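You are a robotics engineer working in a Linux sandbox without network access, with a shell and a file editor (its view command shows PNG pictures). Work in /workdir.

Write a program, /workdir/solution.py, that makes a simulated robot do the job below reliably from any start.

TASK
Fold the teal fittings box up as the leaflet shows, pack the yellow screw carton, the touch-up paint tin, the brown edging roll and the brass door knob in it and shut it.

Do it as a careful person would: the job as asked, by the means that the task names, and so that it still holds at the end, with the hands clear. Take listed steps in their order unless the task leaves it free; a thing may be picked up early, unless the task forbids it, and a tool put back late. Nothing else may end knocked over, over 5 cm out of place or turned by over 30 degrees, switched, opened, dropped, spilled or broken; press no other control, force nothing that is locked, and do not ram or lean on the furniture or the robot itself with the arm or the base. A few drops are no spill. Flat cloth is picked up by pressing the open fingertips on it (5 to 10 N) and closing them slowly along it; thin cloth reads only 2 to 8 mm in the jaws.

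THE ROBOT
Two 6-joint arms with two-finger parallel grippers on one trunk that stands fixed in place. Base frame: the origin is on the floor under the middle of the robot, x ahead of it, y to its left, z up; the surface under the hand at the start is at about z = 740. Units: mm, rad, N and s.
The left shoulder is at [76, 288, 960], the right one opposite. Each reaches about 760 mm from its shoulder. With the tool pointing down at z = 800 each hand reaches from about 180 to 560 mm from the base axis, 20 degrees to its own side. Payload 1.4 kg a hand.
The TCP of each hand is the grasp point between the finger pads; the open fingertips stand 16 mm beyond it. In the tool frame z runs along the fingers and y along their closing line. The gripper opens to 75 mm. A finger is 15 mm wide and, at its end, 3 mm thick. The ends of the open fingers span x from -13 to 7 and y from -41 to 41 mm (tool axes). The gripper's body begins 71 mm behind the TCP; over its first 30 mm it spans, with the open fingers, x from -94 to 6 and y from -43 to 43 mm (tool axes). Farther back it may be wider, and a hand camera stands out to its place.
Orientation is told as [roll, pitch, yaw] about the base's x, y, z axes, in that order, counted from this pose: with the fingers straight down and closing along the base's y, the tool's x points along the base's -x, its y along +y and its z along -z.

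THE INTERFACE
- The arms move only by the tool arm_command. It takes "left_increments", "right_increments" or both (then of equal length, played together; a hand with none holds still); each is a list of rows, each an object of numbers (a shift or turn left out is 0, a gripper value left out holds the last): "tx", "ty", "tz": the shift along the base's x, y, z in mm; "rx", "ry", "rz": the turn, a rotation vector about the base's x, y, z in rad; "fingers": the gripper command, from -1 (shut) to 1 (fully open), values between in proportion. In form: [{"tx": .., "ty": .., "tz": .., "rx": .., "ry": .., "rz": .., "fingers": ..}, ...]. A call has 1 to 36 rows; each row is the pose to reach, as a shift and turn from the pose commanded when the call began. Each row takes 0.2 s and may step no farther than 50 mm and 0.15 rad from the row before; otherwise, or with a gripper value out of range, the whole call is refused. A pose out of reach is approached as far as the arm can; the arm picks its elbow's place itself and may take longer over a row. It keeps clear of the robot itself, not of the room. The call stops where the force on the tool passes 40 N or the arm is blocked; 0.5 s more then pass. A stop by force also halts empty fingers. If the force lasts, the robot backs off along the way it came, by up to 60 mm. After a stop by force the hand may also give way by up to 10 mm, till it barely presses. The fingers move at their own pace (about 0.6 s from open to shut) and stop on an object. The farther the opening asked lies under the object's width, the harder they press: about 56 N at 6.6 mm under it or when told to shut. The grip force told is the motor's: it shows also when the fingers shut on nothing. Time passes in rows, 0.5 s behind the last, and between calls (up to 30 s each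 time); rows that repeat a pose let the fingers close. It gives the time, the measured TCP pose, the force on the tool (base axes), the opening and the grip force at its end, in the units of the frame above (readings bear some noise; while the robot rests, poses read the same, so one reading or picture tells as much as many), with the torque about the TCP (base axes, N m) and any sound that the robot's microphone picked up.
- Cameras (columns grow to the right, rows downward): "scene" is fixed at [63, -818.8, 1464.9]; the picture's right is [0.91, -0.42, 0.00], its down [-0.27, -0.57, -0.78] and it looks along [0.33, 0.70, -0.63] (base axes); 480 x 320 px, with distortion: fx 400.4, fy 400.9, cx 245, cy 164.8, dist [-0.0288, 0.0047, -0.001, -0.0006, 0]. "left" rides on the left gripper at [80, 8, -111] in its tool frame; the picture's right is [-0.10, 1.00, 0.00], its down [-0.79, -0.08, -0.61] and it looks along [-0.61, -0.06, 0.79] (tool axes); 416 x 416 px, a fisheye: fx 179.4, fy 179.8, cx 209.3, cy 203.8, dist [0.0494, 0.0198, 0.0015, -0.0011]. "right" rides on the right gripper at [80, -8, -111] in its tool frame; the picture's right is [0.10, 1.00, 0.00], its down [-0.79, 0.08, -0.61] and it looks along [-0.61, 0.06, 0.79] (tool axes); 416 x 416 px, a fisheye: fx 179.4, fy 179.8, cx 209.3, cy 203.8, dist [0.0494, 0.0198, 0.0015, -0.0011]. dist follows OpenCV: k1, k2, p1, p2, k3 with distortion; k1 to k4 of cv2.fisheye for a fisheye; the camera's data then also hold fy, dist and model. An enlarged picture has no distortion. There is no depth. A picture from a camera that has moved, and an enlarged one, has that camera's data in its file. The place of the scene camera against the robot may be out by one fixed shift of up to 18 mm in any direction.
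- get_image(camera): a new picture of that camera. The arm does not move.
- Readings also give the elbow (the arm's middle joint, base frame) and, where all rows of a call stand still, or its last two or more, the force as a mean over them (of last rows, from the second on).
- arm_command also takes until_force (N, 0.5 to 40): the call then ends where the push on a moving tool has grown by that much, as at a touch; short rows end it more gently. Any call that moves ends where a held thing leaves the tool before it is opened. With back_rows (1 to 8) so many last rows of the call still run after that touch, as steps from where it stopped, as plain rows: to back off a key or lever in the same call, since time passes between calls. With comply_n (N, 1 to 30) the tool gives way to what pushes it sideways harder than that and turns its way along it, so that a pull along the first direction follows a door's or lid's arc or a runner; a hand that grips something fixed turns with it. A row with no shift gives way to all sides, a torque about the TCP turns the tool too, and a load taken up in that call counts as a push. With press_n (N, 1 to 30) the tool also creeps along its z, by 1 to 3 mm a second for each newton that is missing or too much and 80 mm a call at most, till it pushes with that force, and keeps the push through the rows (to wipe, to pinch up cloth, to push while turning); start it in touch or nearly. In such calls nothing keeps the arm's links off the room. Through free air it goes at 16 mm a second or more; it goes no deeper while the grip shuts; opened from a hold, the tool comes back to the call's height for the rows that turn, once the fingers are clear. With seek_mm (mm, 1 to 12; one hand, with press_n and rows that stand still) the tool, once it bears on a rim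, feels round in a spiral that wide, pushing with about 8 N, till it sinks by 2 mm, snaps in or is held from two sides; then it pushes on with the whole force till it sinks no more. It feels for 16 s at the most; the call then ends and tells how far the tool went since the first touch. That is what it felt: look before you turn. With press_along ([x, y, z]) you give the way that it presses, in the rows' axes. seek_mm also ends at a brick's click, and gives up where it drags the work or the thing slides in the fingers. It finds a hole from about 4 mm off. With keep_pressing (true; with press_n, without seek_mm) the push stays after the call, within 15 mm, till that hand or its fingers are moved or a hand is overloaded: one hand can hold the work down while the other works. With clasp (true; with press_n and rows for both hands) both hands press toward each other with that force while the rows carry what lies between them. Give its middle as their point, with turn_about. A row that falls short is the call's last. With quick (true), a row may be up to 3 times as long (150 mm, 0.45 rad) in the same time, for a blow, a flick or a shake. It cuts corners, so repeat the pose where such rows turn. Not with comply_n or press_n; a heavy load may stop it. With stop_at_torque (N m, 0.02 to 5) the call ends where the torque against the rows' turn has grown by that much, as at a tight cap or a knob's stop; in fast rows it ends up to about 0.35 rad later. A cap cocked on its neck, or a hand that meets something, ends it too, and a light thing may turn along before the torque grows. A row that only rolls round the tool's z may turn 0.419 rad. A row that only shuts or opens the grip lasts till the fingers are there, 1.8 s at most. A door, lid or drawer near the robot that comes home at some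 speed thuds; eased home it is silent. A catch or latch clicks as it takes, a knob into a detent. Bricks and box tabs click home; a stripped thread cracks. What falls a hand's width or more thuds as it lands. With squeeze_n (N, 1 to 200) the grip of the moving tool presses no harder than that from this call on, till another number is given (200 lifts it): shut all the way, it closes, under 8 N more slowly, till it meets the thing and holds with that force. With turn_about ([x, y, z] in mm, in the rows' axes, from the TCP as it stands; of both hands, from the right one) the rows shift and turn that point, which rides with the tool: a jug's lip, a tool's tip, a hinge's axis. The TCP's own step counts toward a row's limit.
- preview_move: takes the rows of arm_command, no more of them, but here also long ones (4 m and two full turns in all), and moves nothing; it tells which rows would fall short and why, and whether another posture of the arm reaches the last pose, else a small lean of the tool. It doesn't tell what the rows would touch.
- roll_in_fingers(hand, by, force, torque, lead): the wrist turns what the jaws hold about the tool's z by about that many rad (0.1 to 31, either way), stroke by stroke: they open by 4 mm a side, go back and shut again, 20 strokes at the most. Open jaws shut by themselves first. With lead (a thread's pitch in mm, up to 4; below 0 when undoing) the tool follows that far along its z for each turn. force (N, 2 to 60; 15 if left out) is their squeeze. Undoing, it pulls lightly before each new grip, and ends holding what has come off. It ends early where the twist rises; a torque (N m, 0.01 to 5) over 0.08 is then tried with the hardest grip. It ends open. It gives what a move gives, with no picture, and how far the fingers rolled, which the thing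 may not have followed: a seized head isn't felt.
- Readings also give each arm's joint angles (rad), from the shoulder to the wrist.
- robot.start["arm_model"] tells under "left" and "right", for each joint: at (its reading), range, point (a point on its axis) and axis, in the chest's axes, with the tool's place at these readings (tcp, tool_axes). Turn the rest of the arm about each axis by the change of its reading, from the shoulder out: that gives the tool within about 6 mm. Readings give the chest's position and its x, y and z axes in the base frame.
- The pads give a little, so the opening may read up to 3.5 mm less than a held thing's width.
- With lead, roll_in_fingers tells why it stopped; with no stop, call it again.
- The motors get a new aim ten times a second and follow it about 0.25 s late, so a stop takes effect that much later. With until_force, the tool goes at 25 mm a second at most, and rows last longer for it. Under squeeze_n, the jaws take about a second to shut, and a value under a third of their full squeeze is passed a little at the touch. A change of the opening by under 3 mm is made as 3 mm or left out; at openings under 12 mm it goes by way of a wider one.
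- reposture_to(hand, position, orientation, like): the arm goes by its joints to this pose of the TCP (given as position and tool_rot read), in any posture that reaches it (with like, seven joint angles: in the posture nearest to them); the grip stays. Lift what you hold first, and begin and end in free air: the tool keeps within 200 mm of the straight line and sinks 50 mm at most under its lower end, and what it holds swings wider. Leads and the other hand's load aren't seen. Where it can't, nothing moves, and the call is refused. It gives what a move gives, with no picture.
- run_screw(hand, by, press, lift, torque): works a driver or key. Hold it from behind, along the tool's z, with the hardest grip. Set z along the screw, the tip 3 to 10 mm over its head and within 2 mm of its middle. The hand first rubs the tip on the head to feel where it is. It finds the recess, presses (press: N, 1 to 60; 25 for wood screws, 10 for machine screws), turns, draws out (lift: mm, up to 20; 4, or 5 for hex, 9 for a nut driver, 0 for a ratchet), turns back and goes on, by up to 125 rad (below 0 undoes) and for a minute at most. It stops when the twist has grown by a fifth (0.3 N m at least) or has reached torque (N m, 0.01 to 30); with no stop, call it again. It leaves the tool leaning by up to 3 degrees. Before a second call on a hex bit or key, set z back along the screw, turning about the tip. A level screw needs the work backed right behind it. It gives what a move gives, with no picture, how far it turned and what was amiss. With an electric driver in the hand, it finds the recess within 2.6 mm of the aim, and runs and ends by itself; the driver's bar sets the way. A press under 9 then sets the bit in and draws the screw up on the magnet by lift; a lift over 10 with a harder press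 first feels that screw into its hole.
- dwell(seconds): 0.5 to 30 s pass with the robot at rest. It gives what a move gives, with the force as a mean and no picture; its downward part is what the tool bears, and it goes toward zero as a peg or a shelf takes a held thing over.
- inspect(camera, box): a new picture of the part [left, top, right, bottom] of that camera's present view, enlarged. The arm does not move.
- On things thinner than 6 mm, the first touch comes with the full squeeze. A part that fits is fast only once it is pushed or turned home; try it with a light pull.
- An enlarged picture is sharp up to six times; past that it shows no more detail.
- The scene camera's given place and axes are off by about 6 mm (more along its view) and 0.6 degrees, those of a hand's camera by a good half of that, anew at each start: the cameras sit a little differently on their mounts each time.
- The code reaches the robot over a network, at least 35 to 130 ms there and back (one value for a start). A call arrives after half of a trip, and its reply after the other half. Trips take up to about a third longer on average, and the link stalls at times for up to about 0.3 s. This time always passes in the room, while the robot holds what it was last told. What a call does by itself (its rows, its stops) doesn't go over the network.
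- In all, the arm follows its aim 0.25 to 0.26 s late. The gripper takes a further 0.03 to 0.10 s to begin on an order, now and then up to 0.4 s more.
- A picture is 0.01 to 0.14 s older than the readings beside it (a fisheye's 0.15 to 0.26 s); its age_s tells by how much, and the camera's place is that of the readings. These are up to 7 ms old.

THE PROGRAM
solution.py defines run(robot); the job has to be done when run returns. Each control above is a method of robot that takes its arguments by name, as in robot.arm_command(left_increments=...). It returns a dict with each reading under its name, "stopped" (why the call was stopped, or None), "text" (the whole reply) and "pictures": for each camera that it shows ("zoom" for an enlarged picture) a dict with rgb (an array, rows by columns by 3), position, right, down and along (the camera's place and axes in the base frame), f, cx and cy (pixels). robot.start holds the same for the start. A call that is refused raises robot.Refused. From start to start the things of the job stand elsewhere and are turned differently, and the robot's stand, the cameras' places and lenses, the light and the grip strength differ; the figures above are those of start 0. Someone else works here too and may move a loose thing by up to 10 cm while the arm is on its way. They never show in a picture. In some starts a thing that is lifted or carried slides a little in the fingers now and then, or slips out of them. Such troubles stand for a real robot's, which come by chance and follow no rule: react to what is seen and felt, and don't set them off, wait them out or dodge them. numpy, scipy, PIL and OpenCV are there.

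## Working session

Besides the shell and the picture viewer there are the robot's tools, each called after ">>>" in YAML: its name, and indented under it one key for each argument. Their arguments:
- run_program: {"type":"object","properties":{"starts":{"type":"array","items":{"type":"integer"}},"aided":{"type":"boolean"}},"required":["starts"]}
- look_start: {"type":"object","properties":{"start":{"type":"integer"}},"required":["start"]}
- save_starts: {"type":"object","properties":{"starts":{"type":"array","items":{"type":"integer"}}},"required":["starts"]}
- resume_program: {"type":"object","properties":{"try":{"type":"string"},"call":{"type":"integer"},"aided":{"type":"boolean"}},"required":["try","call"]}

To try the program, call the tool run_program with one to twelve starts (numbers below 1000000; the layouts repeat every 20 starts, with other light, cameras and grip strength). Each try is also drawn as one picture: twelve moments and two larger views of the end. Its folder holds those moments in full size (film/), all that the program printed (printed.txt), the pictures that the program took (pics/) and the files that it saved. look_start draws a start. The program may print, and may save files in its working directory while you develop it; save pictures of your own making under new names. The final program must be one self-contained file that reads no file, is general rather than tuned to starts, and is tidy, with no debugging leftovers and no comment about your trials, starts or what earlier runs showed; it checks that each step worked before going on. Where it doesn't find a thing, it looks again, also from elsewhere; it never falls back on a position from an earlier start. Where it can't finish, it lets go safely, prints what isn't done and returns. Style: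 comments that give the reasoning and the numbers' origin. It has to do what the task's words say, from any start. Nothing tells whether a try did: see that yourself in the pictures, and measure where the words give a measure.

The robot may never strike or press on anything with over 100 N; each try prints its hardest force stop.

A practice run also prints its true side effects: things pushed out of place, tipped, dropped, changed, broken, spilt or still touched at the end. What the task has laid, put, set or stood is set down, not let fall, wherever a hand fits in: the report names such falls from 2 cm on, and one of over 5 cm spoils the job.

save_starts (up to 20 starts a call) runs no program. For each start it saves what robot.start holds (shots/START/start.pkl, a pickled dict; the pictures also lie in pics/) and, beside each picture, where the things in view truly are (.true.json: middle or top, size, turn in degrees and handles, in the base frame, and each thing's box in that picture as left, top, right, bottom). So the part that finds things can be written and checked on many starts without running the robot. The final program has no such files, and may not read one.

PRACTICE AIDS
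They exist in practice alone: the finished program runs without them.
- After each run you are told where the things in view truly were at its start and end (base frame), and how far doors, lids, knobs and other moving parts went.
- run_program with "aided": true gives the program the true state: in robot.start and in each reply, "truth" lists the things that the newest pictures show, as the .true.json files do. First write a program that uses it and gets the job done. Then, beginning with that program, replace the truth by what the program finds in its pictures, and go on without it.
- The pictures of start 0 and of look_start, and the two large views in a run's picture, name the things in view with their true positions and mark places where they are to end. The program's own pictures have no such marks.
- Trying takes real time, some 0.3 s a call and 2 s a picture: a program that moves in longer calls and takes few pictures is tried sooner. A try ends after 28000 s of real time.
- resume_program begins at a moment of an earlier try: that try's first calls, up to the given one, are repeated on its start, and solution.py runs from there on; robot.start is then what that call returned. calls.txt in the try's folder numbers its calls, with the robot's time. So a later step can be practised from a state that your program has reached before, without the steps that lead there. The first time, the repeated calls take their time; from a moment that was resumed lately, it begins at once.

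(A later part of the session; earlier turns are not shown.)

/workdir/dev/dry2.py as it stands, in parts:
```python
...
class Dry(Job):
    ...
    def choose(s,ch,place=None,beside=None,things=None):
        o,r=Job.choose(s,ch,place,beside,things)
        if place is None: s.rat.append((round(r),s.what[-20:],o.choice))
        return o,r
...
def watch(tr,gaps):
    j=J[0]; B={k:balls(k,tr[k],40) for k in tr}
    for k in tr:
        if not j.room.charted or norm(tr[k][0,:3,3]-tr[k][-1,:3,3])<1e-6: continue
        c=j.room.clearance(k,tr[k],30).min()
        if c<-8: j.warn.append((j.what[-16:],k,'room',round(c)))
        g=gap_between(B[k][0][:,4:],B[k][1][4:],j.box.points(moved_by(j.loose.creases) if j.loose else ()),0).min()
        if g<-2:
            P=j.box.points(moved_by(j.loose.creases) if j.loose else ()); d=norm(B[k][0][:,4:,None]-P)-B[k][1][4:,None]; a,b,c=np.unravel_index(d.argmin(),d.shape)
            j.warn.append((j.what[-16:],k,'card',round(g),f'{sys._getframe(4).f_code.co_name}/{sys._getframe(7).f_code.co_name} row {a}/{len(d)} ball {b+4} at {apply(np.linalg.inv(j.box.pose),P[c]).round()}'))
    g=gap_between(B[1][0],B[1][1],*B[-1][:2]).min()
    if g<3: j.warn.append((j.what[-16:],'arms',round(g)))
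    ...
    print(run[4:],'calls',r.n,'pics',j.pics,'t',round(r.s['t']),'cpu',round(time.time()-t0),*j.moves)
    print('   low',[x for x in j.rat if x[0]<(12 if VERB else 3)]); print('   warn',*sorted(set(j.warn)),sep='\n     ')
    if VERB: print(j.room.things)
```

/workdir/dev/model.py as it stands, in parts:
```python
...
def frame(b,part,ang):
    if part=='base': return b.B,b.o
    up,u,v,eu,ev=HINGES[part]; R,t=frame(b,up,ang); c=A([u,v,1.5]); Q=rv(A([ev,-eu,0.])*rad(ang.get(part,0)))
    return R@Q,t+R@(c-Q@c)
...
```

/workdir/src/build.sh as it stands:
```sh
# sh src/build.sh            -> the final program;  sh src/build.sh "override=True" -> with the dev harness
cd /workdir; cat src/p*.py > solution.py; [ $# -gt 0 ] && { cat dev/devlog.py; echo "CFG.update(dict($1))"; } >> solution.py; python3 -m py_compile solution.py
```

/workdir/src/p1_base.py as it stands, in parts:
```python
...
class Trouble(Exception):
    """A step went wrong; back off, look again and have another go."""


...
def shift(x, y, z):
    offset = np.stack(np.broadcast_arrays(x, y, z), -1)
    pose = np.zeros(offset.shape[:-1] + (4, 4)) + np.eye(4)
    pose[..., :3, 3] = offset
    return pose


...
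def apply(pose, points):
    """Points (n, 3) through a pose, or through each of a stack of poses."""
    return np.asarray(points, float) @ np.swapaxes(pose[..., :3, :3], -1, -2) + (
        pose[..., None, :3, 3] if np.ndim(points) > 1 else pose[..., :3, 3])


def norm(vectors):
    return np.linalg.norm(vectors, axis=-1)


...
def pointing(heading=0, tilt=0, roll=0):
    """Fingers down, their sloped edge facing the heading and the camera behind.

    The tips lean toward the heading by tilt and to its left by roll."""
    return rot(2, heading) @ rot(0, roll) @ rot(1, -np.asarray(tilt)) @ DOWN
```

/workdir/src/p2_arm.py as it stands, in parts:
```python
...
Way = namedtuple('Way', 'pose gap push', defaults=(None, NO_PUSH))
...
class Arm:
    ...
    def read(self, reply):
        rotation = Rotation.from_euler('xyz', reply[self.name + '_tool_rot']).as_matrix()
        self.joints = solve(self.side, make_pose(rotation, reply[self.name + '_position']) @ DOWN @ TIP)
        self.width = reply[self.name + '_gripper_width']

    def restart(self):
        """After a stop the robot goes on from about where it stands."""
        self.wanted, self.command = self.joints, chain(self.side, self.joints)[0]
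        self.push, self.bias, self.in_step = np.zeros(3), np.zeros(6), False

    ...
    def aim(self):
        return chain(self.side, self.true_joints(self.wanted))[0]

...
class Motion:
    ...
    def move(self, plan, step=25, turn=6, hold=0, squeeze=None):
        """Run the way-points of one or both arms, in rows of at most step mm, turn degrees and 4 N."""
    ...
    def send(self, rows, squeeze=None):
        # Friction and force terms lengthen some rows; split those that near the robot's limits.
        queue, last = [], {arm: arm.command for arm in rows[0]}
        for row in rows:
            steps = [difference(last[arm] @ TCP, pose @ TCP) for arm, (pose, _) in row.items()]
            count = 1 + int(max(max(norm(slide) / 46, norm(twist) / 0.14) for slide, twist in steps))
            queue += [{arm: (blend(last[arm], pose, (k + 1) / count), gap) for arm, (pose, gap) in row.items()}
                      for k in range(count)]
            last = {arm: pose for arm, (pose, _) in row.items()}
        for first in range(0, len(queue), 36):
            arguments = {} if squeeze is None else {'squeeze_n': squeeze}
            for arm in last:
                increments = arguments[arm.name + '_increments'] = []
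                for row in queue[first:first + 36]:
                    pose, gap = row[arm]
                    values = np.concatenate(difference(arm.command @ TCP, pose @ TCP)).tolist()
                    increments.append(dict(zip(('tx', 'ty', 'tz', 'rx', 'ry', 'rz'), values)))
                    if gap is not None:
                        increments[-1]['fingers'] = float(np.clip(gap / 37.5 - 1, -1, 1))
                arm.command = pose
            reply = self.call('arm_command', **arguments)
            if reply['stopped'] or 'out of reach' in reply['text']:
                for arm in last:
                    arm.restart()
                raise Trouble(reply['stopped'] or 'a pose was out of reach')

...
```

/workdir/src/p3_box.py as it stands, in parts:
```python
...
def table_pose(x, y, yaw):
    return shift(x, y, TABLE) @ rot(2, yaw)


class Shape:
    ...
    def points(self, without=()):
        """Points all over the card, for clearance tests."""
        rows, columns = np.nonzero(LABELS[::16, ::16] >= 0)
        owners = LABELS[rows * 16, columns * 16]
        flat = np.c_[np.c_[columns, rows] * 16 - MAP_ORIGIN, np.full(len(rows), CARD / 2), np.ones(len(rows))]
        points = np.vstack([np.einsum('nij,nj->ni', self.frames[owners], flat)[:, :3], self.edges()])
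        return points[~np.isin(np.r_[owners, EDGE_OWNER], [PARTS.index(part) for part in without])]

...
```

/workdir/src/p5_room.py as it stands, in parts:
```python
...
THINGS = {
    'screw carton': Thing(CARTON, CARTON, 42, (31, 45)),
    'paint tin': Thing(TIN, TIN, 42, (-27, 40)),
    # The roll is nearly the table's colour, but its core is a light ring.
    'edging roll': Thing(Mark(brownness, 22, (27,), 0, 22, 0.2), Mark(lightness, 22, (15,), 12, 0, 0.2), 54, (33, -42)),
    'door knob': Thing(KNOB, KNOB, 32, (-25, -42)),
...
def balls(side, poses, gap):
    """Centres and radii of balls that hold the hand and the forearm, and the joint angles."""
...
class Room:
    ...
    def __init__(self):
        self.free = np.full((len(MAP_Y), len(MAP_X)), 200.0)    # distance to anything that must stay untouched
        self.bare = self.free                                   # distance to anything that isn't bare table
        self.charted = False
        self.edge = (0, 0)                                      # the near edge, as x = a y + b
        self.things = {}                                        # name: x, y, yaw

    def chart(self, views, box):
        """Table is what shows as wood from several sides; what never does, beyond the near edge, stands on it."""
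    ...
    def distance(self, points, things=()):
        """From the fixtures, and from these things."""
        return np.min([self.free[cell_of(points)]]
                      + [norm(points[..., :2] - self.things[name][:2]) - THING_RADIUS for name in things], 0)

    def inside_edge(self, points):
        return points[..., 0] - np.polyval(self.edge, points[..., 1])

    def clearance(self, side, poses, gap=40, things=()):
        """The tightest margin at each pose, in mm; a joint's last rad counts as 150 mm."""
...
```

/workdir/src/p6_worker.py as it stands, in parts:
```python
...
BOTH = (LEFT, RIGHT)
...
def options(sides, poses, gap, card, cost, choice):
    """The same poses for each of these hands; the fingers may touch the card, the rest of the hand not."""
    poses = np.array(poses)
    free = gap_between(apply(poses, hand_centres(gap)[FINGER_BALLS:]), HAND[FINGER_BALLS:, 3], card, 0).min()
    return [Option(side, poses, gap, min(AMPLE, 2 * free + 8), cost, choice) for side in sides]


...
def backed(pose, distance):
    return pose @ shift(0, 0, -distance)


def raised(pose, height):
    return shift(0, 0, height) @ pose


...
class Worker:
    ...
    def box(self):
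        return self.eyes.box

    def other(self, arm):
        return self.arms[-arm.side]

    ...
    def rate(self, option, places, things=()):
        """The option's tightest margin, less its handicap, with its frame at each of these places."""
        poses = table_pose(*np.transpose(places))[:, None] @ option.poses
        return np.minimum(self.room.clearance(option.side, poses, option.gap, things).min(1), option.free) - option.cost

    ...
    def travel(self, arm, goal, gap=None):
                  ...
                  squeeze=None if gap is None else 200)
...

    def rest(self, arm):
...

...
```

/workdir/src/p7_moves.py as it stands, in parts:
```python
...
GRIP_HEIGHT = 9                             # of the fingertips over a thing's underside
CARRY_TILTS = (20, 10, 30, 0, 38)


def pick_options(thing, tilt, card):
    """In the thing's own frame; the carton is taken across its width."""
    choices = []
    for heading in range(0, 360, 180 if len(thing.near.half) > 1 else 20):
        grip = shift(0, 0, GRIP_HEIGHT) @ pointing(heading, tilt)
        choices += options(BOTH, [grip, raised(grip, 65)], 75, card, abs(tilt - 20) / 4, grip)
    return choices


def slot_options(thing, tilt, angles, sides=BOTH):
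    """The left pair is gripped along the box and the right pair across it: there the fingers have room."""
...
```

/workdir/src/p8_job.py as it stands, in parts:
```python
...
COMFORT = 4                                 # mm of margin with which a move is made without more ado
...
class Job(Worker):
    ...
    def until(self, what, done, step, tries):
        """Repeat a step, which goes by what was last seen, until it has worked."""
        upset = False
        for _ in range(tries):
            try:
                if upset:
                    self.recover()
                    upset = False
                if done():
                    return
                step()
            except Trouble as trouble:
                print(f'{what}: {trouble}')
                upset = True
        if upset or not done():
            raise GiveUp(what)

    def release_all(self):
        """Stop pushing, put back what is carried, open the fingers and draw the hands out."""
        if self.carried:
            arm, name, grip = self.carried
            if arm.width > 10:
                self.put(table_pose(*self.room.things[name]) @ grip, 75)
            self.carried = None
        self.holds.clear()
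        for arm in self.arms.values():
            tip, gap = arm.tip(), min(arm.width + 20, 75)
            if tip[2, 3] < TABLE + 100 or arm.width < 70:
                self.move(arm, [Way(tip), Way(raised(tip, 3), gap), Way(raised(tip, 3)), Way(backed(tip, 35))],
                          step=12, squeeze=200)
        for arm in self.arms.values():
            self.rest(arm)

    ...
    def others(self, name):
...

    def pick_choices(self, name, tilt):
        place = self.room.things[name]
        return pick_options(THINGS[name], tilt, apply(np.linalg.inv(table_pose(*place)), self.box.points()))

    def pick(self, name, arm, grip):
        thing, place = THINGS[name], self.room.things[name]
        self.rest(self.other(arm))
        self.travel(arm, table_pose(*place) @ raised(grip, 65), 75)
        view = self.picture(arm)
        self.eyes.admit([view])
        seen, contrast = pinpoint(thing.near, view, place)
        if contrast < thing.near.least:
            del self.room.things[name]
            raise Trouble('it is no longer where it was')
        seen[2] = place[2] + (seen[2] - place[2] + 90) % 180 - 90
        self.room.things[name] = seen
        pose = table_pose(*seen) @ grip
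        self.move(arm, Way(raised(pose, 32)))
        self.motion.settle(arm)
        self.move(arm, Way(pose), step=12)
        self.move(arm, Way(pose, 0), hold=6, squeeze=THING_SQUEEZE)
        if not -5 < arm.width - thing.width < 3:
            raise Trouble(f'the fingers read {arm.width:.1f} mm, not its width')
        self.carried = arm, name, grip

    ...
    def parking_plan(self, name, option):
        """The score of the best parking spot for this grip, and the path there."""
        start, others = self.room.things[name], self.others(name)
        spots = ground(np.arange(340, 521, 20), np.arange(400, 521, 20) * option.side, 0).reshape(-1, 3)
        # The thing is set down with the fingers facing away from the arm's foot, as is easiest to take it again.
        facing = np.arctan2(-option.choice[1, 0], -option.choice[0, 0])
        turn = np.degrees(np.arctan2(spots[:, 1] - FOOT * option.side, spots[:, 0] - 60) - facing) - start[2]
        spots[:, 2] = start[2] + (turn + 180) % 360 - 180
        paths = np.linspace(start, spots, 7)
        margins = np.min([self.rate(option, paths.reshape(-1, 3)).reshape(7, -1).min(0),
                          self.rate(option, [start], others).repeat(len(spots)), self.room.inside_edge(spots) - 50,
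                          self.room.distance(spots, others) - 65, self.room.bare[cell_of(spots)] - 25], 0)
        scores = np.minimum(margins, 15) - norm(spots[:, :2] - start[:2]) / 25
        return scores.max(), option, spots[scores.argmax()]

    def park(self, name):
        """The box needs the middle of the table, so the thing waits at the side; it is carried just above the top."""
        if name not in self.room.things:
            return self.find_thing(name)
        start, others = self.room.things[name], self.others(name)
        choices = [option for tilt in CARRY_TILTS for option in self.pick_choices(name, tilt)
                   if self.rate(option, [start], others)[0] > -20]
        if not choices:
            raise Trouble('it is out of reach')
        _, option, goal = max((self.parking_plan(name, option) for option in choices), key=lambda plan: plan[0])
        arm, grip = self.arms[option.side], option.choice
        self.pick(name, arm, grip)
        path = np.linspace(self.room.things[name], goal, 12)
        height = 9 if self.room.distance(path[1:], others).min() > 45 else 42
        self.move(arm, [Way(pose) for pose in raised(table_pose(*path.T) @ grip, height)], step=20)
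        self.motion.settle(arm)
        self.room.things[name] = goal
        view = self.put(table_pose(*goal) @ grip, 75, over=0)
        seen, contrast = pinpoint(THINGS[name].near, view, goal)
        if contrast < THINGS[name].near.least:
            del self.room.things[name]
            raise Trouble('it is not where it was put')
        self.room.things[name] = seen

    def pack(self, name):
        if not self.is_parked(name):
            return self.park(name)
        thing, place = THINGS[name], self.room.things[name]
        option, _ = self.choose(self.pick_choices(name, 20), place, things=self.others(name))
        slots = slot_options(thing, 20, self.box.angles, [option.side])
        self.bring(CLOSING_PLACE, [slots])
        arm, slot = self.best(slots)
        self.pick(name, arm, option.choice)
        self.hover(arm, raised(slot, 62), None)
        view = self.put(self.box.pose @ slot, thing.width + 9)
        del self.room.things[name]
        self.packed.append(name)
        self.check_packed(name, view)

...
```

```bash
cd /workdir && python3 - <<'EOF'
def sub(p,*pairs):
    s=open(p).read()
    for a,b in zip(pairs[::2],pairs[1::2]):
        assert s.count(a)==1,(p,a,s.count(a))
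        s=s.replace(a,b)
    open(p,'w').write(s)
open('dev/ed.py','w').write('''def sub(p,*pairs):
    p='/workdir/'+p; s=open(p).read()
    for a,b in zip(pairs[::2],pairs[1::2]):
        assert s.count(a)==1,(p,a,s.count(a))
        s=s.replace(a,b)
    open(p,'w').write(s)
''')
sub('src/p7_moves.py','''CARRY_TILTS = (20, 10, 30, 0, 38)


def pick_options(thing, tilt, card):
    """In the thing's own frame; the carton is taken across its width."""
    choices = []
    for heading in range(0, 360, 180 if len(thing.near.half) > 1 else 20):
        grip = shift(0, 0, GRIP_HEIGHT) @ pointing(heading, tilt)
        choices += options(BOTH, [grip, raised(grip, 65)], 75, card, abs(tilt - 20) / 4, grip)
    return choices


def slot_options(thing, tilt, angles, sides=BOTH):''','''PACKING_TILT = 20
Grip = namedtuple('Grip', 'pose width')


def pick_options(thing, card, packing):
    """In the thing's own frame.  For packing there is one lean, and the carton is taken across its width."""
    if len(thing.near.half) == 1:
        ways = [(heading, thing.width) for heading in range(0, 360, 20)]
    else:
        ways = [(heading, 2 * thing.near.half[heading % 180 == 0]) for heading in range(0, 360, 180 if packing else 90)]
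    choices = []
    for (heading, width), tilt in itertools.product(ways, [PACKING_TILT] if packing else (20, 10, 30, 0, 38, -12, -24)):
        pose = shift(0, 0, GRIP_HEIGHT) @ pointing(heading, tilt)
        choices += options(BOTH, [pose, raised(pose, 65)], min(width + 24, 75), card,
                           abs(tilt - 15) / 5 + (width - thing.width) / 2, Grip(pose, width))
    return choices


def slot_options(thing, angles, side):''','''@ pointing(heading, tilt)
        choices += options(sides, [grip, raised(grip, 62)]''','''@ pointing(heading, PACKING_TILT)
        choices += options([side], [grip, raised(grip, 62)]''')
sub('src/p8_job.py','''    def pick_choices(self, name, tilt):
        place = self.room.things[name]
        return pick_options(THINGS[name], tilt, apply(np.linalg.inv(table_pose(*place)), self.box.points()))

    def pick(self, name, arm, grip):
        thing, place = THINGS[name], self.room.things[name]
        self.rest(self.other(arm))
        self.travel(arm, table_pose(*place) @ raised(grip, 65), 75)
''','''    def pick_choices(self, name, packing):
        card = apply(np.linalg.inv(table_pose(*self.room.things[name])), self.box.points())
        return pick_options(THINGS[name], card, packing)

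    def packing_grip(self, name):
        return self.choose(self.pick_choices(name, True), self.room.things[name], things=self.others(name))

    def pick(self, name, option):
        thing, place = THINGS[name], self.room.things[name]
        arm, (grip, width) = self.arms[option.side], option.choice
        self.rest(self.other(arm))
        self.travel(arm, table_pose(*place) @ raised(grip, 65), option.gap)
''','''arm.width - thing.width < 3:''','''arm.width - width < 3:''',
'''        place = self.room.things[name]
        return abs(place[1]) > 360 and self.choose(self.pick_choices(name, 20), place, things=self.others(name))[1] > COMFORT
''','''        return abs(self.room.things[name][1]) > 360 and self.packing_grip(name)[1] > COMFORT
''','''-option.choice[1, 0], -option.choice[0, 0]''','''-option.choice.pose[1, 0], -option.choice.pose[0, 0]''',
'''[option for tilt in CARRY_TILTS for option in self.pick_choices(name, tilt)
                   if self.rate(option, [start], others)[0] > -20]''','''[option for option in self.pick_choices(name, False) if self.rate(option, [start], others)[0] > -20]''',
'''        arm, grip = self.arms[option.side], option.choice
        self.pick(name, arm, grip)
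''','''        arm, grip = self.arms[option.side], option.choice.pose
        self.pick(name, option)
''','''        thing, place = THINGS[name], self.room.things[name]
        option, _ = self.choose(self.pick_choices(name, 20), place, things=self.others(name))
        slots = slot_options(thing, 20, self.box.angles, [option.side])
''','''        thing, (option, _) = THINGS[name], self.packing_grip(name)
        slots = slot_options(thing, self.box.angles, option.side)
''','''        self.pick(name, arm, option.choice)
''','''        self.pick(name, option)
''','''                self.move(arm, [Way(tip), Way(raised(tip, 3), gap), Way(raised(tip, 3)), Way(backed(tip, 35))],
                          step=12, squeeze=200)
''','''                away = max(backed(tip, 35), raised(tip, 35), key=lambda pose: min(self.room.clearance(arm.side, pose, gap), 0))
                self.move(arm, [Way(tip), Way(raised(tip, 3), gap), Way(raised(tip, 3)), Way(away)], step=12, squeeze=200)
''','''                print(f'{what}: {trouble}')
''','''                print(f'{what}: {trouble}')
                self.room.barred += trouble.barred
''')
sub('src/p1_base.py','''    """A step went wrong; back off, look again and have another go."""
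''','''    """A step went wrong; back off, look again and have another go, but not by the barred (side, pose)."""

    def __init__(self, what, barred=()):
        super().__init__(what)
        self.barred = barred
''')
sub('src/p2_arm.py','''                for arm in last:
                    arm.restart()
                raise Trouble(reply['stopped'] or 'a pose was out of reach')
''','''                barred = [(arm.side, arm.aim()) for arm in last if f'{arm.name} hand out of reach' in reply['text']]
                for arm in last:
                    arm.restart()
                raise Trouble(reply['stopped'] or 'a pose was out of reach', barred)
''')
sub('src/p5_room.py','''        self.things = {}                                        # name: x, y, yaw
''','''        self.things = {}                                        # name: x, y, yaw
        self.barred = []                                        # (side, pose) that the robot would not go to
''','''                    for name in things]
        return np.concatenate''','''                    for name in things]
        margins += [norm(centres - balls(side, pose, gap)[0]).max(-1, keepdims=True) / 2 - 16
                    for barred_side, pose in self.barred if barred_side == side]
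        return np.concatenate''')
EOF
ls /tmp/D.pkl; time python3 dev/dry2.py 2>&1 | cut -c1-420
```

```text
/tmp/D.pkl
start0 calls 332 pics 159 t 748 cpu 42 left side up[365, 30, 0] locking the [445, 30, 23] left wing in[260, -120, 38] right wing i[260, 0, 38] packing the [385, -10, 45]
   low []
   warn
     ('ding the flap in', 1, 'card', -10, 'send/prise row 0/5 ball 5 at [200.  48.   2.]')
     ('ding the flap in', 1, 'card', -10, 'send/prise row 5/6 ball 5 at [200.  48.   2.]')
     ('ding the flap in', 1, 'card', -9, 'send/prise row 1/12 ball 5 at [184.  48.   2.]')
     ('ding the flap in', 1, 'card', -9, 'send/prise row 4/7 ball 5 at [200.  48.   2.]')
     ('ding the flap in', 1, 'card', -5, 'send/prise row 1/12 ball 5 at [200.  48.   2.]')
     ('ding the flap in', 1, 'card', -3, 'send/prise row 2/8 ball 5 at [232.  48.   2.]')
     ('g the front wall', 1, 'card', -7, 'send/lift_off row 6/9 ball 4 at [40. 98. 17.]')
     ('g the front wall', 1, 'card', -6, 'send/press row 3/7 ball 6 at [56. 99. 33.]')
     ('g the front wall', 1, 'card', -6, 'send/travel row 0/18 ball 4 at [ 39. 100.  49.]')
     ('he right side up', -1, 'card', -2, 'send/prise row 0/11 ball 4 at [-40. -48.   2.]')
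     ('he right side up', -1, 'card', -2, 'send/prise row 4/5 ball 4 at [-40. -48.   2.]')
     ('he right wing in', -1, 'card', -8, 'send/prise row 0/13 ball 5 at [152. -80.   2.]')
     ('he right wing in', -1, 'card', -8, 'send/prise row 4/5 ball 5 at [152. -80.   2.]')
     ('he right wing in', -1, 'card', -7, 'send/prise row 6/13 ball 5 at [150. -92.   2.]')
     ('he right wing in', -1, 'card', -6, 'send/prise row 6/7 ball 5 at [150. -92.   2.]')
     ('he right wing in', -1, 'card', -4, 'send/prise row 5/6 ball 5 at [150. -92.   2.]')
     ('he right wing in', -1, 'card', -2, 'send/prise row 0/8 ball 4 at [168. -80.   2.]')
     ('he right wing in', -1, 'card', -2, 'send/prise row 6/7 ball 4 at [168. -80.   2.]')
     ('the left wing in', 1, 'card', -4, 'send/prise row 2/5 ball 5 at [184.  64.   2.]')
     ('the left wing in', 1, 'card', -3, 'send/prise row 0/11 ball 5 at [184.  64.   2.]')
     ('the left wing in', 1, 'card', -3, 'send/prise row 3/6 ball 5 at [189.  92.   2.]')
     ('the left wing in', 1, 'card', -3, 'send/prise row 6/7 ball 5 at [184.  64.   2.]')
     ('the left wing in', 1, 'card', -2, 'send/prise row 0/12 ball 5 at [184.  48.   2.]')
start12 calls 317 pics 153 t 717 cpu 38 left side up[380, 0, 0] locking the [445, 30, 23] left wing in[350, -120, 45] shutting the[385, -10, 45]
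   low []
   warn
     ('ding the flap in', 1, 'card', -10, 'send/prise row 3/5 ball 7 at [184.  80.   2.]')
     ('ding the flap in', 1, 'card', -9, 'send/prise row 0/14 ball 7 at [184.  80.   2.]')
     ('ding the flap in', 1, 'card', -6, 'send/prise row 5/6 ball 7 at [200.  80.   2.]')
     ('ding the flap in', 1, 'card', -6, 'send/prise row 5/7 ball 7 at [200.  80.   2.]')
     ('ding the flap in', 1, 'card', -4, 'send/prise row 7/13 ball 5 at [216.  64.   2.]')
     ('ding the flap in', 1, 'card', -2, 'send/prise row 2/8 ball 7 at [232.  80.   2.]')
     ('ding the flap in', 1, 'card', -2, 'send/prise row 3/8 ball 7 at [232.  80.   2.]')
     ('ding the flap in', 1, 'room', -21)
     ('ding the flap in', 1, 'room', -20)
     ('ding the flap in', 1, 'room', -13)
     ('g the front wall', 1, 'card', -7, 'send/lift_off row 6/9 ball 4 at [40. 98. 17.]')
     ('g the front wall', 1, 'card', -6, 'send/press row 3/7 ball 6 at [56. 99. 33.]')
     ('g the front wall', 1, 'card', -6, 'send/travel row 0/18 ball 4 at [ 39. 100.  49.]')
     ('he right side up', 1, 'card', -9, 'send/prise row 7/14 ball 4 at [-40. -16.   2.]')
     ('he right side up', 1, 'card', -6, 'send/prise row 0/8 ball 4 at [-24. -64.   2.]')
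     ('he right side up', 1, 'card', -6, 'send/prise row 6/7 ball 4 at [-24. -64.   2.]')
     ('he right side up', 1, 'card', -3, 'send/prise row 2/6 ball 7 at [-43. -96.   2.]')
     ('he right side up', 1, 'card', -3, 'send/prise row 2/7 ball 7 at [-43. -96.   2.]')
     ('he right side up', 1, 'card', -2, 'send/prise row 7/13 ball 4 at [-40. -32.   2.]')
     ('he right side up', 1, 'room', -15)
     ('he right wing in', -1, 'card', -17, 'send/prise row 1/8 ball 18 at [ 40. -97.  49.]')
     ('he right wing in', -1, 'card', -16, 'send/prise row 6/7 ball 18 at [ 47. -97.  50.]')
     ('he right wing in', -1, 'card', -11, 'send/prise row 0/6 ball 18 at [ 40. -97.  33.]')
     ('he right wing in', -1, 'card', -11, 'send/prise row 4/7 ball 7 at [128. -92.   2.]')
     ('he right wing in', -1, 'card', -11, 'send/prise row 5/14 ball 6 at [125. -19.   2.]')
     ('he right wing in', -1, 'card', -9, 'send/prise row 4/14 ball 6 at [125.  -8.   2.]')
     ('he right wing in', -1, 'card', -8, 'send/prise row 0/5 ball 7 at [128. -92.   2.]')
     ('he right wing in', -1, 'room', -40)
     ('he right wing in', -1, 'room', -39)
     ('he right wing in', -1, 'room', -32)
     ('the left side up', 1, 'card', -10, 'send/prise row 0/11 ball 5 at [-24.  64.   2.]')
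     ('the left side up', 1, 'card', -10, 'send/prise row 4/5 ball 5 at [-24.  64.   2.]')
     ('the left side up', 1, 'card', -8, 'send/bring row 13/16 ball 4 at [-40. 125.  39.]')
     ('the left side up', 1, 'card', -5, 'send/prise row 0/11 ball 5 at [-24.  80.   2.]')
     ('the left side up', 1, 'card', -5, 'send/prise row 6/7 ball 5 at [-24.  80.   2.]')
     ('the left side up', 1, 'card', -2, 'send/prise row 4/6 ball 5 at [-27.  96.   2.]')
     ('the left wing in', -1, 'card', -19, 'send/prise row 1/6 ball 18 at [31. 97. 50.]')
     ('the left wing in', -1, 'card', -19, 'send/prise row 1/7 ball 18 at [31. 97. 50.]')
     ('the left wing in', -1, 'card', -18, 'send/prise row 2/8 ball 18 at [31. 97. 50.]')
     ('the left wing in', -1, 'card', -18, 'send/prise row 3/8 ball 18 at [31. 97. 50.]')
     ('the left wing in', -1, 'card', -9, 'send/prise row 2/5 ball 7 at [125.  32.   2.]')
     ('the left wing in', -1, 'card', -8, 'send/prise row 0/13 ball 7 at [125.  35.   2.]')
     ('the left wing in', -1, 'card', -8, 'send/prise row 6/7 ball 18 at [47. 97. 50.]')
     ('the left wing in', -1, 'card', -7, 'send/prise row 5/13 ball 7 at [125.  24.   2.]')
     ('the left wing in', -1, 'room', -27)
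     ('the left wing in', -1, 'room', -19)
start14 calls 317 pics 153 t 717 cpu 32 right front [380, 0, -8] locking the [445, 30, 23] left wing in[335, -120, 45] shutting the[385, -10, 45]
   low []
   warn
     ('ding the flap in', 1, 'card', -7, 'send/prise row 7/13 ball 5 at [200.  48.   2.]')
     ('ding the flap in', 1, 'card', -6, 'send/prise row 4/5 ball 7 at [184.  64.   2.]')
     ('ding the flap in', 1, 'card', -4, 'send/prise row 7/13 ball 5 at [216.  48.   2.]')
     ('ding the flap in', 1, 'card', -3, 'send/prise row 0/8 ball 5 at [248.  32.   2.]')
     ('ding the flap in', 1, 'card', -3, 'send/prise row 6/7 ball 5 at [248.  32.   2.]')
     ('ding the flap in', 1, 'room', -9)
     ('ding the flap in', 1, 'room', -8)
     ('g the front wall', 1, 'card', -7, 'send/lift_off row 6/9 ball 4 at [40. 98. 17.]')
     ('g the front wall', 1, 'card', -6, 'send/press row 3/7 ball 6 at [56. 99. 33.]')
     ('g the front wall', 1, 'card', -6, 'send/travel row 0/18 ball 4 at [ 39. 100.  49.]')
     ('he right side up', -1, 'card', -11, 'send/prise row 1/13 ball 6 at [-76. -32.   2.]')
     ('he right side up', -1, 'card', -10, 'send/prise row 0/6 ball 6 at [-76. -78.   2.]')
     ('he right side up', -1, 'card', -10, 'send/prise row 0/7 ball 6 at [-76. -78.   2.]')
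     ('he right side up', -1, 'card', -10, 'send/prise row 2/5 ball 6 at [-76. -40.   2.]')
     ('he right side up', -1, 'card', -10, 'send/prise row 2/8 ball 6 at [-76. -78.   2.]')
     ('he right side up', -1, 'card', -9, 'send/prise row 0/13 ball 6 at [-76. -40.   2.]')
     ('he right side up', -1, 'card', -3, 'send/prise row 5/7 ball 4 at [-40. -80.   2.]')
     ('he right side up', -1, 'room', -29)
     ('he right side up', -1, 'room', -23)
     ('he right side up', -1, 'room', -21)
     ('he right wing in', -1, 'card', -18, 'send/prise row 1/8 ball 18 at [ 40. -97.  49.]')
     ('he right wing in', -1, 'card', -14, 'send/prise row 6/7 ball 18 at [ 47. -97.  50.]')
     ('he right wing in', -1, 'card', -11, 'send/prise row 0/6 ball 18 at [ 31. -97.  50.]')
     ('he right wing in', -1, 'card', -11, 'send/prise row 0/7 ball 18 at [ 31. -97.  50.]')
     ('he right wing in', -1, 'card', -10, 'send/prise row 0/5 ball 6 at [125. -27.   2.]')
     ('he right wing in', -1, 'card', -10, 'send/prise row 5/14 ball 6 at [125.  -8.   2.]')
     ('he right wing in', -1, 'card', -9, 'send/prise row 0/14 ball 6 at [125. -19.   2.]')
     ('he right wing in', -1, 'room', -32)
     ('he right wing in', -1, 'room', -31)
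     ('he right wing in', -1, 'room', -24)
     ('the left side up', 1, 'card', -7, 'send/prise row 0/11 ball 5 at [-24.  80.   2.]')
     ('the left side up', 1, 'card', -7, 'send/prise row 6/7 ball 5 at [-24.  80.   2.]')
     ('the left side up', 1, 'card', -6, 'send/prise row 0/12 ball 5 at [-24.  64.   2.]')
     ('the left side up', 1, 'card', -6, 'send/prise row 2/5 ball 5 at [-24.  80.   2.]')
     ('the left side up', 1, 'card', -5, 'send/prise row 4/6 ball 5 at [-24.  96.   2.]')
     ('the left wing in', -1, 'card', -11, 'send/prise row 0/6 ball 18 at [55. 97. 50.]')
     ('the left wing in', -1, 'card', -11, 'send/prise row 0/7 ball 18 at [55. 97. 50.]')
     ('the left wing in', -1, 'card', -11, 'send/prise row 2/8 ball 18 at [55. 97. 50.]')
     ('the left wing in', -1, 'card', -6, 'send/prise row 0/13 ball 7 at [152.  16.   2.]')
     ('the left wing in', -1, 'card', -6, 'send/prise row 4/5 ball 7 at [152.  16.   2.]')
     ('the left wing in', -1, 'card', -6, 'send/prise row 7/13 ball 5 at [152.  48.   2.]')
     ('the left wing in', -1, 'card', -5, 'send/prise row 6/7 ball 5 at [168.  80.   2.]')
     ('the left wing in', -1, 'room', -17)
     ('the left wing in', -1, 'room', -10)
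     ('the left wing in', -1, 'room', -9)
start15 calls 310 pics 151 t 700 cpu 31 left side up[380, 0, 0] locking the [445, 30, 23] left wing in[290, -120, 45] raising the [385, -10, 45]
   low []
   warn
     ('ding the flap in', 1, 'card', -8, 'send/prise row 1/13 ball 4 at [248.  48.   2.]')
     ('ding the flap in', 1, 'card', -6, 'send/prise row 4/5 ball 4 at [248.  48.   2.]')
     ('ding the flap in', 1, 'card', -5, 'send/prise row 2/13 ball 4 at [264.  48.   2.]')
     ('ding the flap in', 1, 'card', -3, 'send/prise row 4/7 ball 4 at [268.  50.   2.]')
     ('ding the flap in', 1, 'card', -3, 'send/prise row 5/6 ball 4 at [268.  50.   2.]')
     ('ding the flap in', 1, 'card', -2, 'send/prise row 1/8 ball 5 at [232.  48.   2.]')
     ('g the front wall', 1, 'card', -7, 'send/lift_off row 6/9 ball 4 at [40. 98. 17.]')
     ('g the front wall', 1, 'card', -6, 'send/press row 3/7 ball 6 at [56. 99. 33.]')
     ('g the front wall', 1, 'card', -6, 'send/travel row 0/18 ball 4 at [ 39. 100.  49.]')
     ('he right wing in', -1, 'card', -8, 'send/prise row 0/6 ball 18 at [ 55. -97.  50.]')
     ('he right wing in', -1, 'card', -8, 'send/prise row 0/7 ball 18 at [ 55. -97.  50.]')
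     ('he right wing in', -1, 'card', -8, 'send/prise row 2/8 ball 18 at [ 55. -97.  50.]')
     ('he right wing in', -1, 'card', -6, 'send/prise row 7/13 ball 4 at [152. -32.   2.]')
     ('he right wing in', -1, 'card', -5, 'send/prise row 6/7 ball 4 at [168. -64.   2.]')
     ('he right wing in', -1, 'card', -4, 'send/prise row 4/13 ball 5 at [152. -80.   2.]')
     ('the left wing in', 1, 'card', -2, 'send/prise row 1/12 ball 5 at [200.  48.   2.]')
     ('the left wing in', 1, 'card', -2, 'send/prise row 3/6 ball 5 at [189.  92.   2.]')
     ('the left wing in', 1, 'card', -2, 'send/prise row 4/5 ball 5 at [200.  48.   2.]')
start16 calls 324 pics 157 t 725 cpu 33 left front e[380, 60, 8] right front [380, 90, 0] locking the [445, 0, 38] left wing in[290, -120, 45] raising the [385, -10, 45]
   low []
   warn
     ('ding the flap in', 1, 'card', -8, 'send/prise row 1/13 ball 4 at [248.  48.   2.]')
     ('ding the flap in', 1, 'card', -6, 'send/prise row 4/5 ball 4 at [248.  48.   2.]')
     ('ding the flap in', 1, 'card', -5, 'send/prise row 2/13 ball 4 at [264.  48.   2.]')
     ('ding the flap in', 1, 'card', -3, 'send/prise row 4/7 ball 4 at [268.  50.   2.]')
     ('ding the flap in', 1, 'card', -3, 'send/prise row 5/6 ball 4 at [268.  50.   2.]')
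     ('ding the flap in', 1, 'card', -2, 'send/prise row 1/8 ball 5 at [232.  48.   2.]')
     ('g the front wall', 1, 'card', -9, 'send/lift_off row 2/9 ball 5 at [24. 64.  2.]')
     ('g the front wall', 1, 'card', -8, 'send/press row 3/7 ball 6 at [56. 99. 33.]')
     ('he right side up', 1, 'card', -6, 'send/prise row 3/13 ball 5 at [-40. -64.   2.]')
     ('he right side up', 1, 'card', -4, 'send/prise row 0/8 ball 4 at [-24. -64.   2.]')
     ('he right side up', 1, 'card', -4, 'send/prise row 6/7 ball 4 at [-24. -64.   2.]')
     ('he right side up', 1, 'card', -3, 'send/prise row 3/13 ball 5 at [-40. -80.   2.]')
     ('he right wing in', -1, 'card', -8, 'send/prise row 0/6 ball 18 at [ 55. -97.  50.]')
     ('he right wing in', -1, 'card', -8, 'send/prise row 0/7 ball 18 at [ 55. -97.  50.]')
     ('he right wing in', -1, 'card', -8, 'send/prise row 2/8 ball 18 at [ 55. -97.  50.]')
     ('he right wing in', -1, 'card', -6, 'send/prise row 7/13 ball 4 at [152. -32.   2.]')
     ('he right wing in', -1, 'card', -5, 'send/prise row 6/7 ball 4 at [168. -64.   2.]')
     ('he right wing in', -1, 'card', -4, 'send/prise row 4/13 ball 5 at [152. -80.   2.]')
     ('the left side up', 1, 'card', -3, 'send/prise row 3/5 ball 5 at [-40.  64.   2.]')
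     ('the left wing in', 1, 'card', -2, 'send/prise row 1/12 ball 5 at [200.  48.   2.]')
     ('the left wing in', 1, 'card', -2, 'send/prise row 3/6 ball 5 at [189.  92.   2.]')
     ('the left wing in', 1, 'card', -2, 'send/prise row 4/5 ball 5 at [200.  48.   2.]')
start17 calls 318 pics 153 t 718 cpu 32 right side u[380, 0, 0] locking the [445, 30, 23] left wing in[290, -60, 45] packing the [385, -10, 45]
   low [(-9, ' the door knob aside', (-1, 0))]
   warn
     ('ding the flap in', 1, 'card', -8, 'send/prise row 2/12 ball 5 at [200.  48.   2.]')
     ('ding the flap in', 1, 'card', -8, 'send/prise row 3/6 ball 4 at [268.  50.   2.]')
     ('ding the flap in', 1, 'card', -8, 'send/prise row 3/7 ball 4 at [268.  50.   2.]')
     ('ding the flap in', 1, 'card', -7, 'send/prise row 3/5 ball 4 at [248.  48.   2.]')
     ('ding the flap in', 1, 'card', -6, 'send/prise row 2/8 ball 5 at [232.  48.   2.]')
     ('ding the flap in', 1, 'card', -5, 'send/prise row 3/12 ball 5 at [200.  48.   2.]')
     ('g the front wall', 1, 'card', -7, 'send/lift_off row 6/9 ball 4 at [40. 98. 17.]')
     ('g the front wall', 1, 'card', -6, 'send/press row 3/7 ball 6 at [56. 99. 33.]')
     ('g the front wall', 1, 'card', -6, 'send/travel row 0/18 ball 4 at [ 39. 100.  49.]')
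     ('he right side up', 1, 'card', -9, 'send/prise row 7/14 ball 4 at [-40. -16.   2.]')
     ('he right side up', 1, 'card', -6, 'send/prise row 0/8 ball 4 at [-24. -64.   2.]')
     ('he right side up', 1, 'card', -6, 'send/prise row 6/7 ball 4 at [-24. -64.   2.]')
     ('he right side up', 1, 'card', -3, 'send/prise row 2/6 ball 7 at [-43. -96.   2.]')
     ('he right side up', 1, 'card', -3, 'send/prise row 2/7 ball 7 at [-43. -96.   2.]')
     ('he right side up', 1, 'card', -2, 'send/prise row 7/13 ball 4 at [-40. -32.   2.]')
     ('he right side up', 1, 'room', -15)
     ('he right wing in', -1, 'card', -19, 'send/prise row 1/8 ball 18 at [ 39. -97.  50.]')
     ('he right wing in', -1, 'card', -17, 'send/prise row 0/6 ball 18 at [ 31. -97.  50.]')
     ('he right wing in', -1, 'card', -17, 'send/prise row 0/7 ball 18 at [ 31. -97.  50.]')
     ('he right wing in', -1, 'card', -11, 'send/prise row 6/7 ball 18 at [ 47. -97.  50.]')
     ('he right wing in', -1, 'card', -10, 'send/prise row 0/13 ball 6 at [125. -27.   2.]')
     ('he right wing in', -1, 'card', -10, 'send/prise row 0/5 ball 6 at [125. -35.   2.]')
     ('he right wing in', -1, 'card', -10, 'send/prise row 5/13 ball 6 at [125. -16.   2.]')
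     ('he right wing in', -1, 'room', -29)
     ('he right wing in', -1, 'room', -25)
     ('he right wing in', -1, 'room', -22)
     ('the left side up', 1, 'card', -6, 'send/prise row 2/5 ball 5 at [-40.  64.   2.]')
     ('the left side up', 1, 'card', -5, 'send/prise row 0/11 ball 5 at [-40.  64.   2.]')
     ('the left side up', 1, 'card', -5, 'send/prise row 0/6 ball 5 at [-50.  96.   2.]')
     ('the left side up', 1, 'card', -5, 'send/prise row 0/7 ball 5 at [-50.  96.   2.]')
     ('the left side up', 1, 'card', -5, 'send/prise row 2/8 ball 5 at [-50.  96.   2.]')
     ('the left side up', 1, 'card', -3, 'send/prise row 0/11 ball 5 at [-40.  48.   2.]')
start2 calls 353 pics 175 t 802 cpu 48 left side up[365, 60, 8] left front e[380, 60, 8] right front [380, 90, 0] locking the [445, 30, 23] left wing in[290, -120, 45] right wing i[275, -120, 45] right wing i[260, -60, 15] flap in[290, -120, 45] raising the [385, -10, 45]
   low []
   warn
     ('ding the flap in', 1, 'card', -10, 'send/prise row 2/6 ball 6 at [264.  64.   2.]')
     ('ding the flap in', 1, 'card', -9, 'send/prise row 2/7 ball 6 at [264.  64.   2.]')
     ('ding the flap in', 1, 'card', -6, 'send/prise row 2/8 ball 7 at [216.  64.   2.]')
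     ('ding the flap in', 1, 'card', -6, 'send/prise row 3/8 ball 7 at [216.  64.   2.]')
     ('ding the flap in', 1, 'card', -5, 'send/prise row 0/14 ball 7 at [168.  64.   2.]')
     ('ding the flap in', 1, 'card', -5, 'send/prise row 0/5 ball 7 at [184.  64.   2.]')
     ('ding the flap in', 1, 'card', -4, 'send/prise row 5/7 ball 5 at [232.  32.   2.]')
     ('ding the flap in', 1, 'card', -3, 'send/prise row 7/14 ball 4 at [232.  64.   2.]')
     ('ding the flap in', 1, 'room', -32)
     ('ding the flap in', 1, 'room', -25)
     ('ding the flap in', 1, 'room', -17)
     ('g the front wall', 1, 'card', -7, 'send/lift_off row 6/9 ball 4 at [40. 98. 17.]')
     ('g the front wall', 1, 'card', -6, 'send/press row 3/7 ball 6 at [56. 99. 33.]')
     ('g the front wall', 1, 'card', -6, 'send/travel row 0/18 ball 4 at [ 39. 100.  49.]')
     ('he right side up', 1, 'card', -7, 'send/prise row 3/6 ball 4 at [-24. -32.   2.]')
     ('he right side up', 1, 'card', -6, 'send/prise row 0/7 ball 4 at [-24. -48.   2.]')
     ('he right side up', 1, 'card', -6, 'send/prise row 2/8 ball 4 at [-24. -48.   2.]')
     ('he right side up', 1, 'card', -5, 'send/prise row 0/5 ball 4 at [-24. -16.   2.]')
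     ('he right side up', 1, 'card', -5, 'send/prise row 2/13 ball 4 at [-24. -16.   2.]')
     ('he right side up', 1, 'card', -4, 'send/prise row 2/13 ball 4 at [-24.  -0.   2.]')
     ('he right wing in', -1, 'card', -7, 'send/prise row 3/13 ball 5 at [168. -80.   2.]')
     ('he right wing in', -1, 'card', -5, 'send/prise row 4/13 ball 5 at [168. -80.   2.]')
     ('he right wing in', -1, 'card', -2, 'send/prise row 3/5 ball 5 at [168. -80.   2.]')
     ('the left wing in', 1, 'card', -2, 'send/prise row 1/12 ball 5 at [200.  48.   2.]')
     ('the left wing in', 1, 'card', -2, 'send/prise row 3/6 ball 5 at [189.  92.   2.]')
     ('the left wing in', 1, 'card', -2, 'send/prise row 4/5 ball 5 at [200.  48.   2.]')
start3 calls 311 pics 151 t 701 cpu 31 right front [380, 0, 0] locking the [445, 30, 23] left wing in[305, -90, 45] packing the [385, -10, 45]
   low []
   warn
     ('ding the flap in', 1, 'card', -7, 'send/prise row 1/13 ball 4 at [248.  48.   2.]')
     ('ding the flap in', 1, 'card', -5, 'send/prise row 3/5 ball 4 at [248.  48.   2.]')
     ('ding the flap in', 1, 'card', -4, 'send/prise row 1/8 ball 5 at [232.  48.   2.]')
     ('ding the flap in', 1, 'card', -4, 'send/prise row 3/13 ball 5 at [200.  48.   2.]')
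     ('ding the flap in', 1, 'card', -2, 'send/prise row 4/6 ball 4 at [268.  50.   2.]')
     ('ding the flap in', 1, 'card', -2, 'send/prise row 4/7 ball 4 at [264.  48.   2.]')
     ('g the front wall', 1, 'card', -7, 'send/lift_off row 6/9 ball 4 at [40. 98. 17.]')
     ('g the front wall', 1, 'card', -6, 'send/press row 3/7 ball 6 at [56. 99. 33.]')
     ('g the front wall', 1, 'card', -6, 'send/travel row 0/18 ball 4 at [ 39. 100.  49.]')
     ('he right side up', -1, 'card', -5, 'send/prise row 0/12 ball 4 at [-40. -48.   2.]')
     ('he right side up', -1, 'card', -5, 'send/prise row 4/5 ball 4 at [-40. -48.   2.]')
     ('he right side up', -1, 'card', -3, 'send/prise row 0/11 ball 4 at [-40. -64.   2.]')
     ('he right side up', -1, 'card', -3, 'send/prise row 0/6 ball 4 at [-50. -96.   2.]')
     ('he right side up', -1, 'card', -3, 'send/prise row 0/7 ball 4 at [-50. -96.   2.]')
     ('he right side up', -1, 'card', -3, 'send/prise row 2/8 ball 4 at [-50. -96.   2.]')
     ('he right wing in', -1, 'card', -19, 'send/prise row 1/8 ball 18 at [ 39. -97.  50.]')
     ('he right wing in', -1, 'card', -16, 'send/prise row 0/6 ball 18 at [ 31. -97.  50.]')
     ('he right wing in', -1, 'card', -16, 'send/prise row 0/7 ball 18 at [ 31. -97.  50.]')
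     ('he right wing in', -1, 'card', -11, 'send/prise row 6/7 ball 18 at [ 47. -97.  50.]')
     ('he right wing in', -1, 'card', -10, 'send/prise row 0/13 ball 6 at [125. -24.   2.]')
     ('he right wing in', -1, 'card', -10, 'send/prise row 1/5 ball 6 at [125. -27.   2.]')
     ('he right wing in', -1, 'card', -9, 'send/prise row 6/14 ball 6 at [125. -12.   2.]')
     ('he right wing in', -1, 'room', -26)
     ('he right wing in', -1, 'room', -23)
     ('he right wing in', -1, 'room', -19)
     ('the left side up', 1, 'card', -4, 'send/prise row 3/12 ball 5 at [-24.  80.   2.]')
     ('the left side up', 1, 'card', -4, 'send/prise row 3/7 ball 5 at [-35.  96.   2.]')
     ('the left side up', 1, 'card', -4, 'send/prise row 4/6 ball 5 at [-35.  96.   2.]')
     ('the left side up', 1, 'card', -2, 'send/prise row 4/12 ball 5 at [-24.  64.   2.]')
     ('the left wing in', 1, 'card', -3, 'send/prise row 2/5 ball 5 at [184.  64.   2.]')
     ('the left wing in', 1, 'card', -2, 'send/prise row 0/11 ball 5 at [184.  64.   2.]')
     ('the left wing in', 1, 'card', -2, 'send/prise row 0/12 ball 5 at [184.  48.   2.]')
     ('the left wing in', 1, 'card', -2, 'send/prise row 6/7 ball 5 at [184.  64.   2.]')
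start7 calls 331 pics 159 t 748 cpu 40 left front e[365, 30, 0] locking the [445, 30, 23] left wing in[290, -120, 45] right wing i[260, 0, 60] raising the [385, -10, 45]
   low []
   warn
     ('g the front wall', 1, 'card', -7, 'send/lift_off row 6/9 ball 4 at [40. 98. 17.]')
     ('g the front wall', 1, 'card', -6, 'send/press row 3/7 ball 6 at [56. 99. 33.]')
     ('g the front wall', 1, 'card', -6, 'send/travel row 0/18 ball 4 at [ 39. 100.  49.]')
     ('he right side up', 1, 'card', -9, 'send/prise row 5/13 ball 5 at [-40. -64.   2.]')
     ('he right side up', 1, 'card', -7, 'send/prise row 5/13 ball 5 at [-40. -48.   2.]')
     ('he right side up', 1, 'card', -5, 'send/prise row 1/8 ball 4 at [-24. -64.   2.]')
     ('he right side up', 1, 'card', -4, 'send/prise row 6/7 ball 4 at [-24. -64.   2.]')
     ('he right side up', 1, 'card', -3, 'send/prise row 2/5 ball 5 at [-40. -64.   2.]')
     ('he right side up', 1, 'card', -3, 'send/prise row 6/7 ball 5 at [-40. -64.   2.]')
     ('he right wing in', -1, 'card', -15, 'send/prise row 0/6 ball 18 at [ 31. -97.  50.]')
     ('he right wing in', -1, 'card', -15, 'send/prise row 0/7 ball 18 at [ 31. -97.  50.]')
     ('he right wing in', -1, 'card', -15, 'send/prise row 2/8 ball 18 at [ 31. -97.  50.]')
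     ('he right wing in', -1, 'card', -7, 'send/prise row 0/13 ball 6 at [125. -12.   2.]')
     ('he right wing in', -1, 'card', -7, 'send/prise row 4/5 ball 6 at [125. -12.   2.]')
     ('he right wing in', -1, 'card', -7, 'send/prise row 6/7 ball 18 at [ 47. -97.  50.]')
     ('he right wing in', -1, 'card', -3, 'send/prise row 0/13 ball 6 at [125. -24.   2.]')
     ('he right wing in', -1, 'room', -11)
     ('the left wing in', 1, 'card', -2, 'send/prise row 1/12 ball 5 at [200.  48.   2.]')
     ('the left wing in', 1, 'card', -2, 'send/prise row 3/6 ball 5 at [189.  92.   2.]')
     ('the left wing in', 1, 'card', -2, 'send/prise row 4/5 ball 5 at [200.  48.   2.]')
start8 calls 319 pics 153 t 725 cpu 36 left front e[365, 30, 0] locking the [445, 30, 23] left wing in[290, -120, 45] raising the [385, -10, 45]
   low []
   warn
     ('ding the flap in', 1, 'card', -8, 'send/prise row 1/13 ball 4 at [248.  48.   2.]')
     ('ding the flap in', 1, 'card', -6, 'send/prise row 4/5 ball 4 at [248.  48.   2.]')
     ('ding the flap in', 1, 'card', -5, 'send/prise row 2/13 ball 4 at [264.  48.   2.]')
     ('ding the flap in', 1, 'card', -3, 'send/prise row 4/7 ball 4 at [268.  50.   2.]')
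     ('ding the flap in', 1, 'card', -3, 'send/prise row 5/6 ball 4 at [268.  50.   2.]')
     ('ding the flap in', 1, 'card', -2, 'send/prise row 1/8 ball 5 at [232.  48.   2.]')
     ('g the front wall', 1, 'card', -7, 'send/lift_off row 6/9 ball 4 at [40. 98. 17.]')
     ('g the front wall', 1, 'card', -6, 'send/press row 3/7 ball 6 at [56. 99. 33.]')
     ('g the front wall', 1, 'card', -6, 'send/travel row 0/18 ball 4 at [ 39. 100.  49.]')
     ('he right side up', 1, 'card', -6, 'send/prise row 1/8 ball 4 at [-40. -64.   2.]')
     ('he right side up', 1, 'card', -6, 'send/prise row 5/13 ball 5 at [-56. -80.   2.]')
     ('he right side up', 1, 'card', -3, 'send/prise row 2/5 ball 5 at [-56. -80.   2.]')
     ('he right side up', 1, 'card', -3, 'send/prise row 6/7 ball 5 at [-56. -80.   2.]')
     ('he right side up', 1, 'card', -2, 'send/prise row 5/13 ball 5 at [-56. -64.   2.]')
     ('he right wing in', -1, 'card', -8, 'send/prise row 0/6 ball 18 at [ 55. -97.  50.]')
     ('he right wing in', -1, 'card', -8, 'send/prise row 0/7 ball 18 at [ 55. -97.  50.]')
     ('he right wing in', -1, 'card', -8, 'send/prise row 2/8 ball 18 at [ 55. -97.  50.]')
     ('he right wing in', -1, 'card', -6, 'send/prise row 7/13 ball 4 at [152. -32.   2.]')
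     ('he right wing in', -1, 'card', -5, 'send/prise row 6/7 ball 4 at [168. -64.   2.]')
     ('he right wing in', -1, 'card', -4, 'send/prise row 4/13 ball 5 at [152. -80.   2.]')
     ('the left side up', 1, 'card', -5, 'send/prise row 0/12 ball 5 at [-40.  48.   2.]')
     ('the left side up', 1, 'card', -5, 'send/prise row 0/6 ball 5 at [-50.  96.   2.]')
     ('the left side up', 1, 'card', -5, 'send/prise row 0/7 ball 5 at [-50.  96.   2.]')
     ('the left side up', 1, 'card', -5, 'send/prise row 2/8 ball 5 at [-50.  96.   2.]')
     ('the left side up', 1, 'card', -5, 'send/prise row 4/5 ball 5 at [-40.  48.   2.]')
     ('the left side up', 1, 'card', -4, 'send/prise row 0/12 ball 5 at [-40.  64.   2.]')
     ('the left wing in', 1, 'card', -2, 'send/prise row 1/12 ball 5 at [200.  48.   2.]')
     ('the left wing in', 1, 'card', -2, 'send/prise row 3/6 ball 5 at [189.  92.   2.]')
     ('the left wing in', 1, 'card', -2, 'send/prise row 4/5 ball 5 at [200.  48.   2.]')
real	6m3.521s
user	6m1.555s
sys	0m2.051s
```

```bash
cd /workdir && python3 - <<'EOF'
exec(open('dev/ed.py').read())
sub('dev/dry2.py',"        if not j.room.charted or norm","        if sys._getframe(4).f_code.co_name=='prise' or sys._getframe(5).f_code.co_name in('prise','press','lift_off') or not j.room.charted or norm",
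"B[k][0][:,4:],B[k][1][4:]","B[k][0][:,6:],B[k][1][6:]","B[k][0][:,4:,None]-P)-B[k][1][4:,None]","B[k][0][:,6:,None]-P)-B[k][1][6:,None]","{b+4}","{b+6}","*sorted(set(j.warn)),","*sorted(set(j.warn))[:6],")
EOF
sh src/build.sh "override=True,resume=('040',71),stop='front ear',verbose=True"
```

```text
(no output)
```

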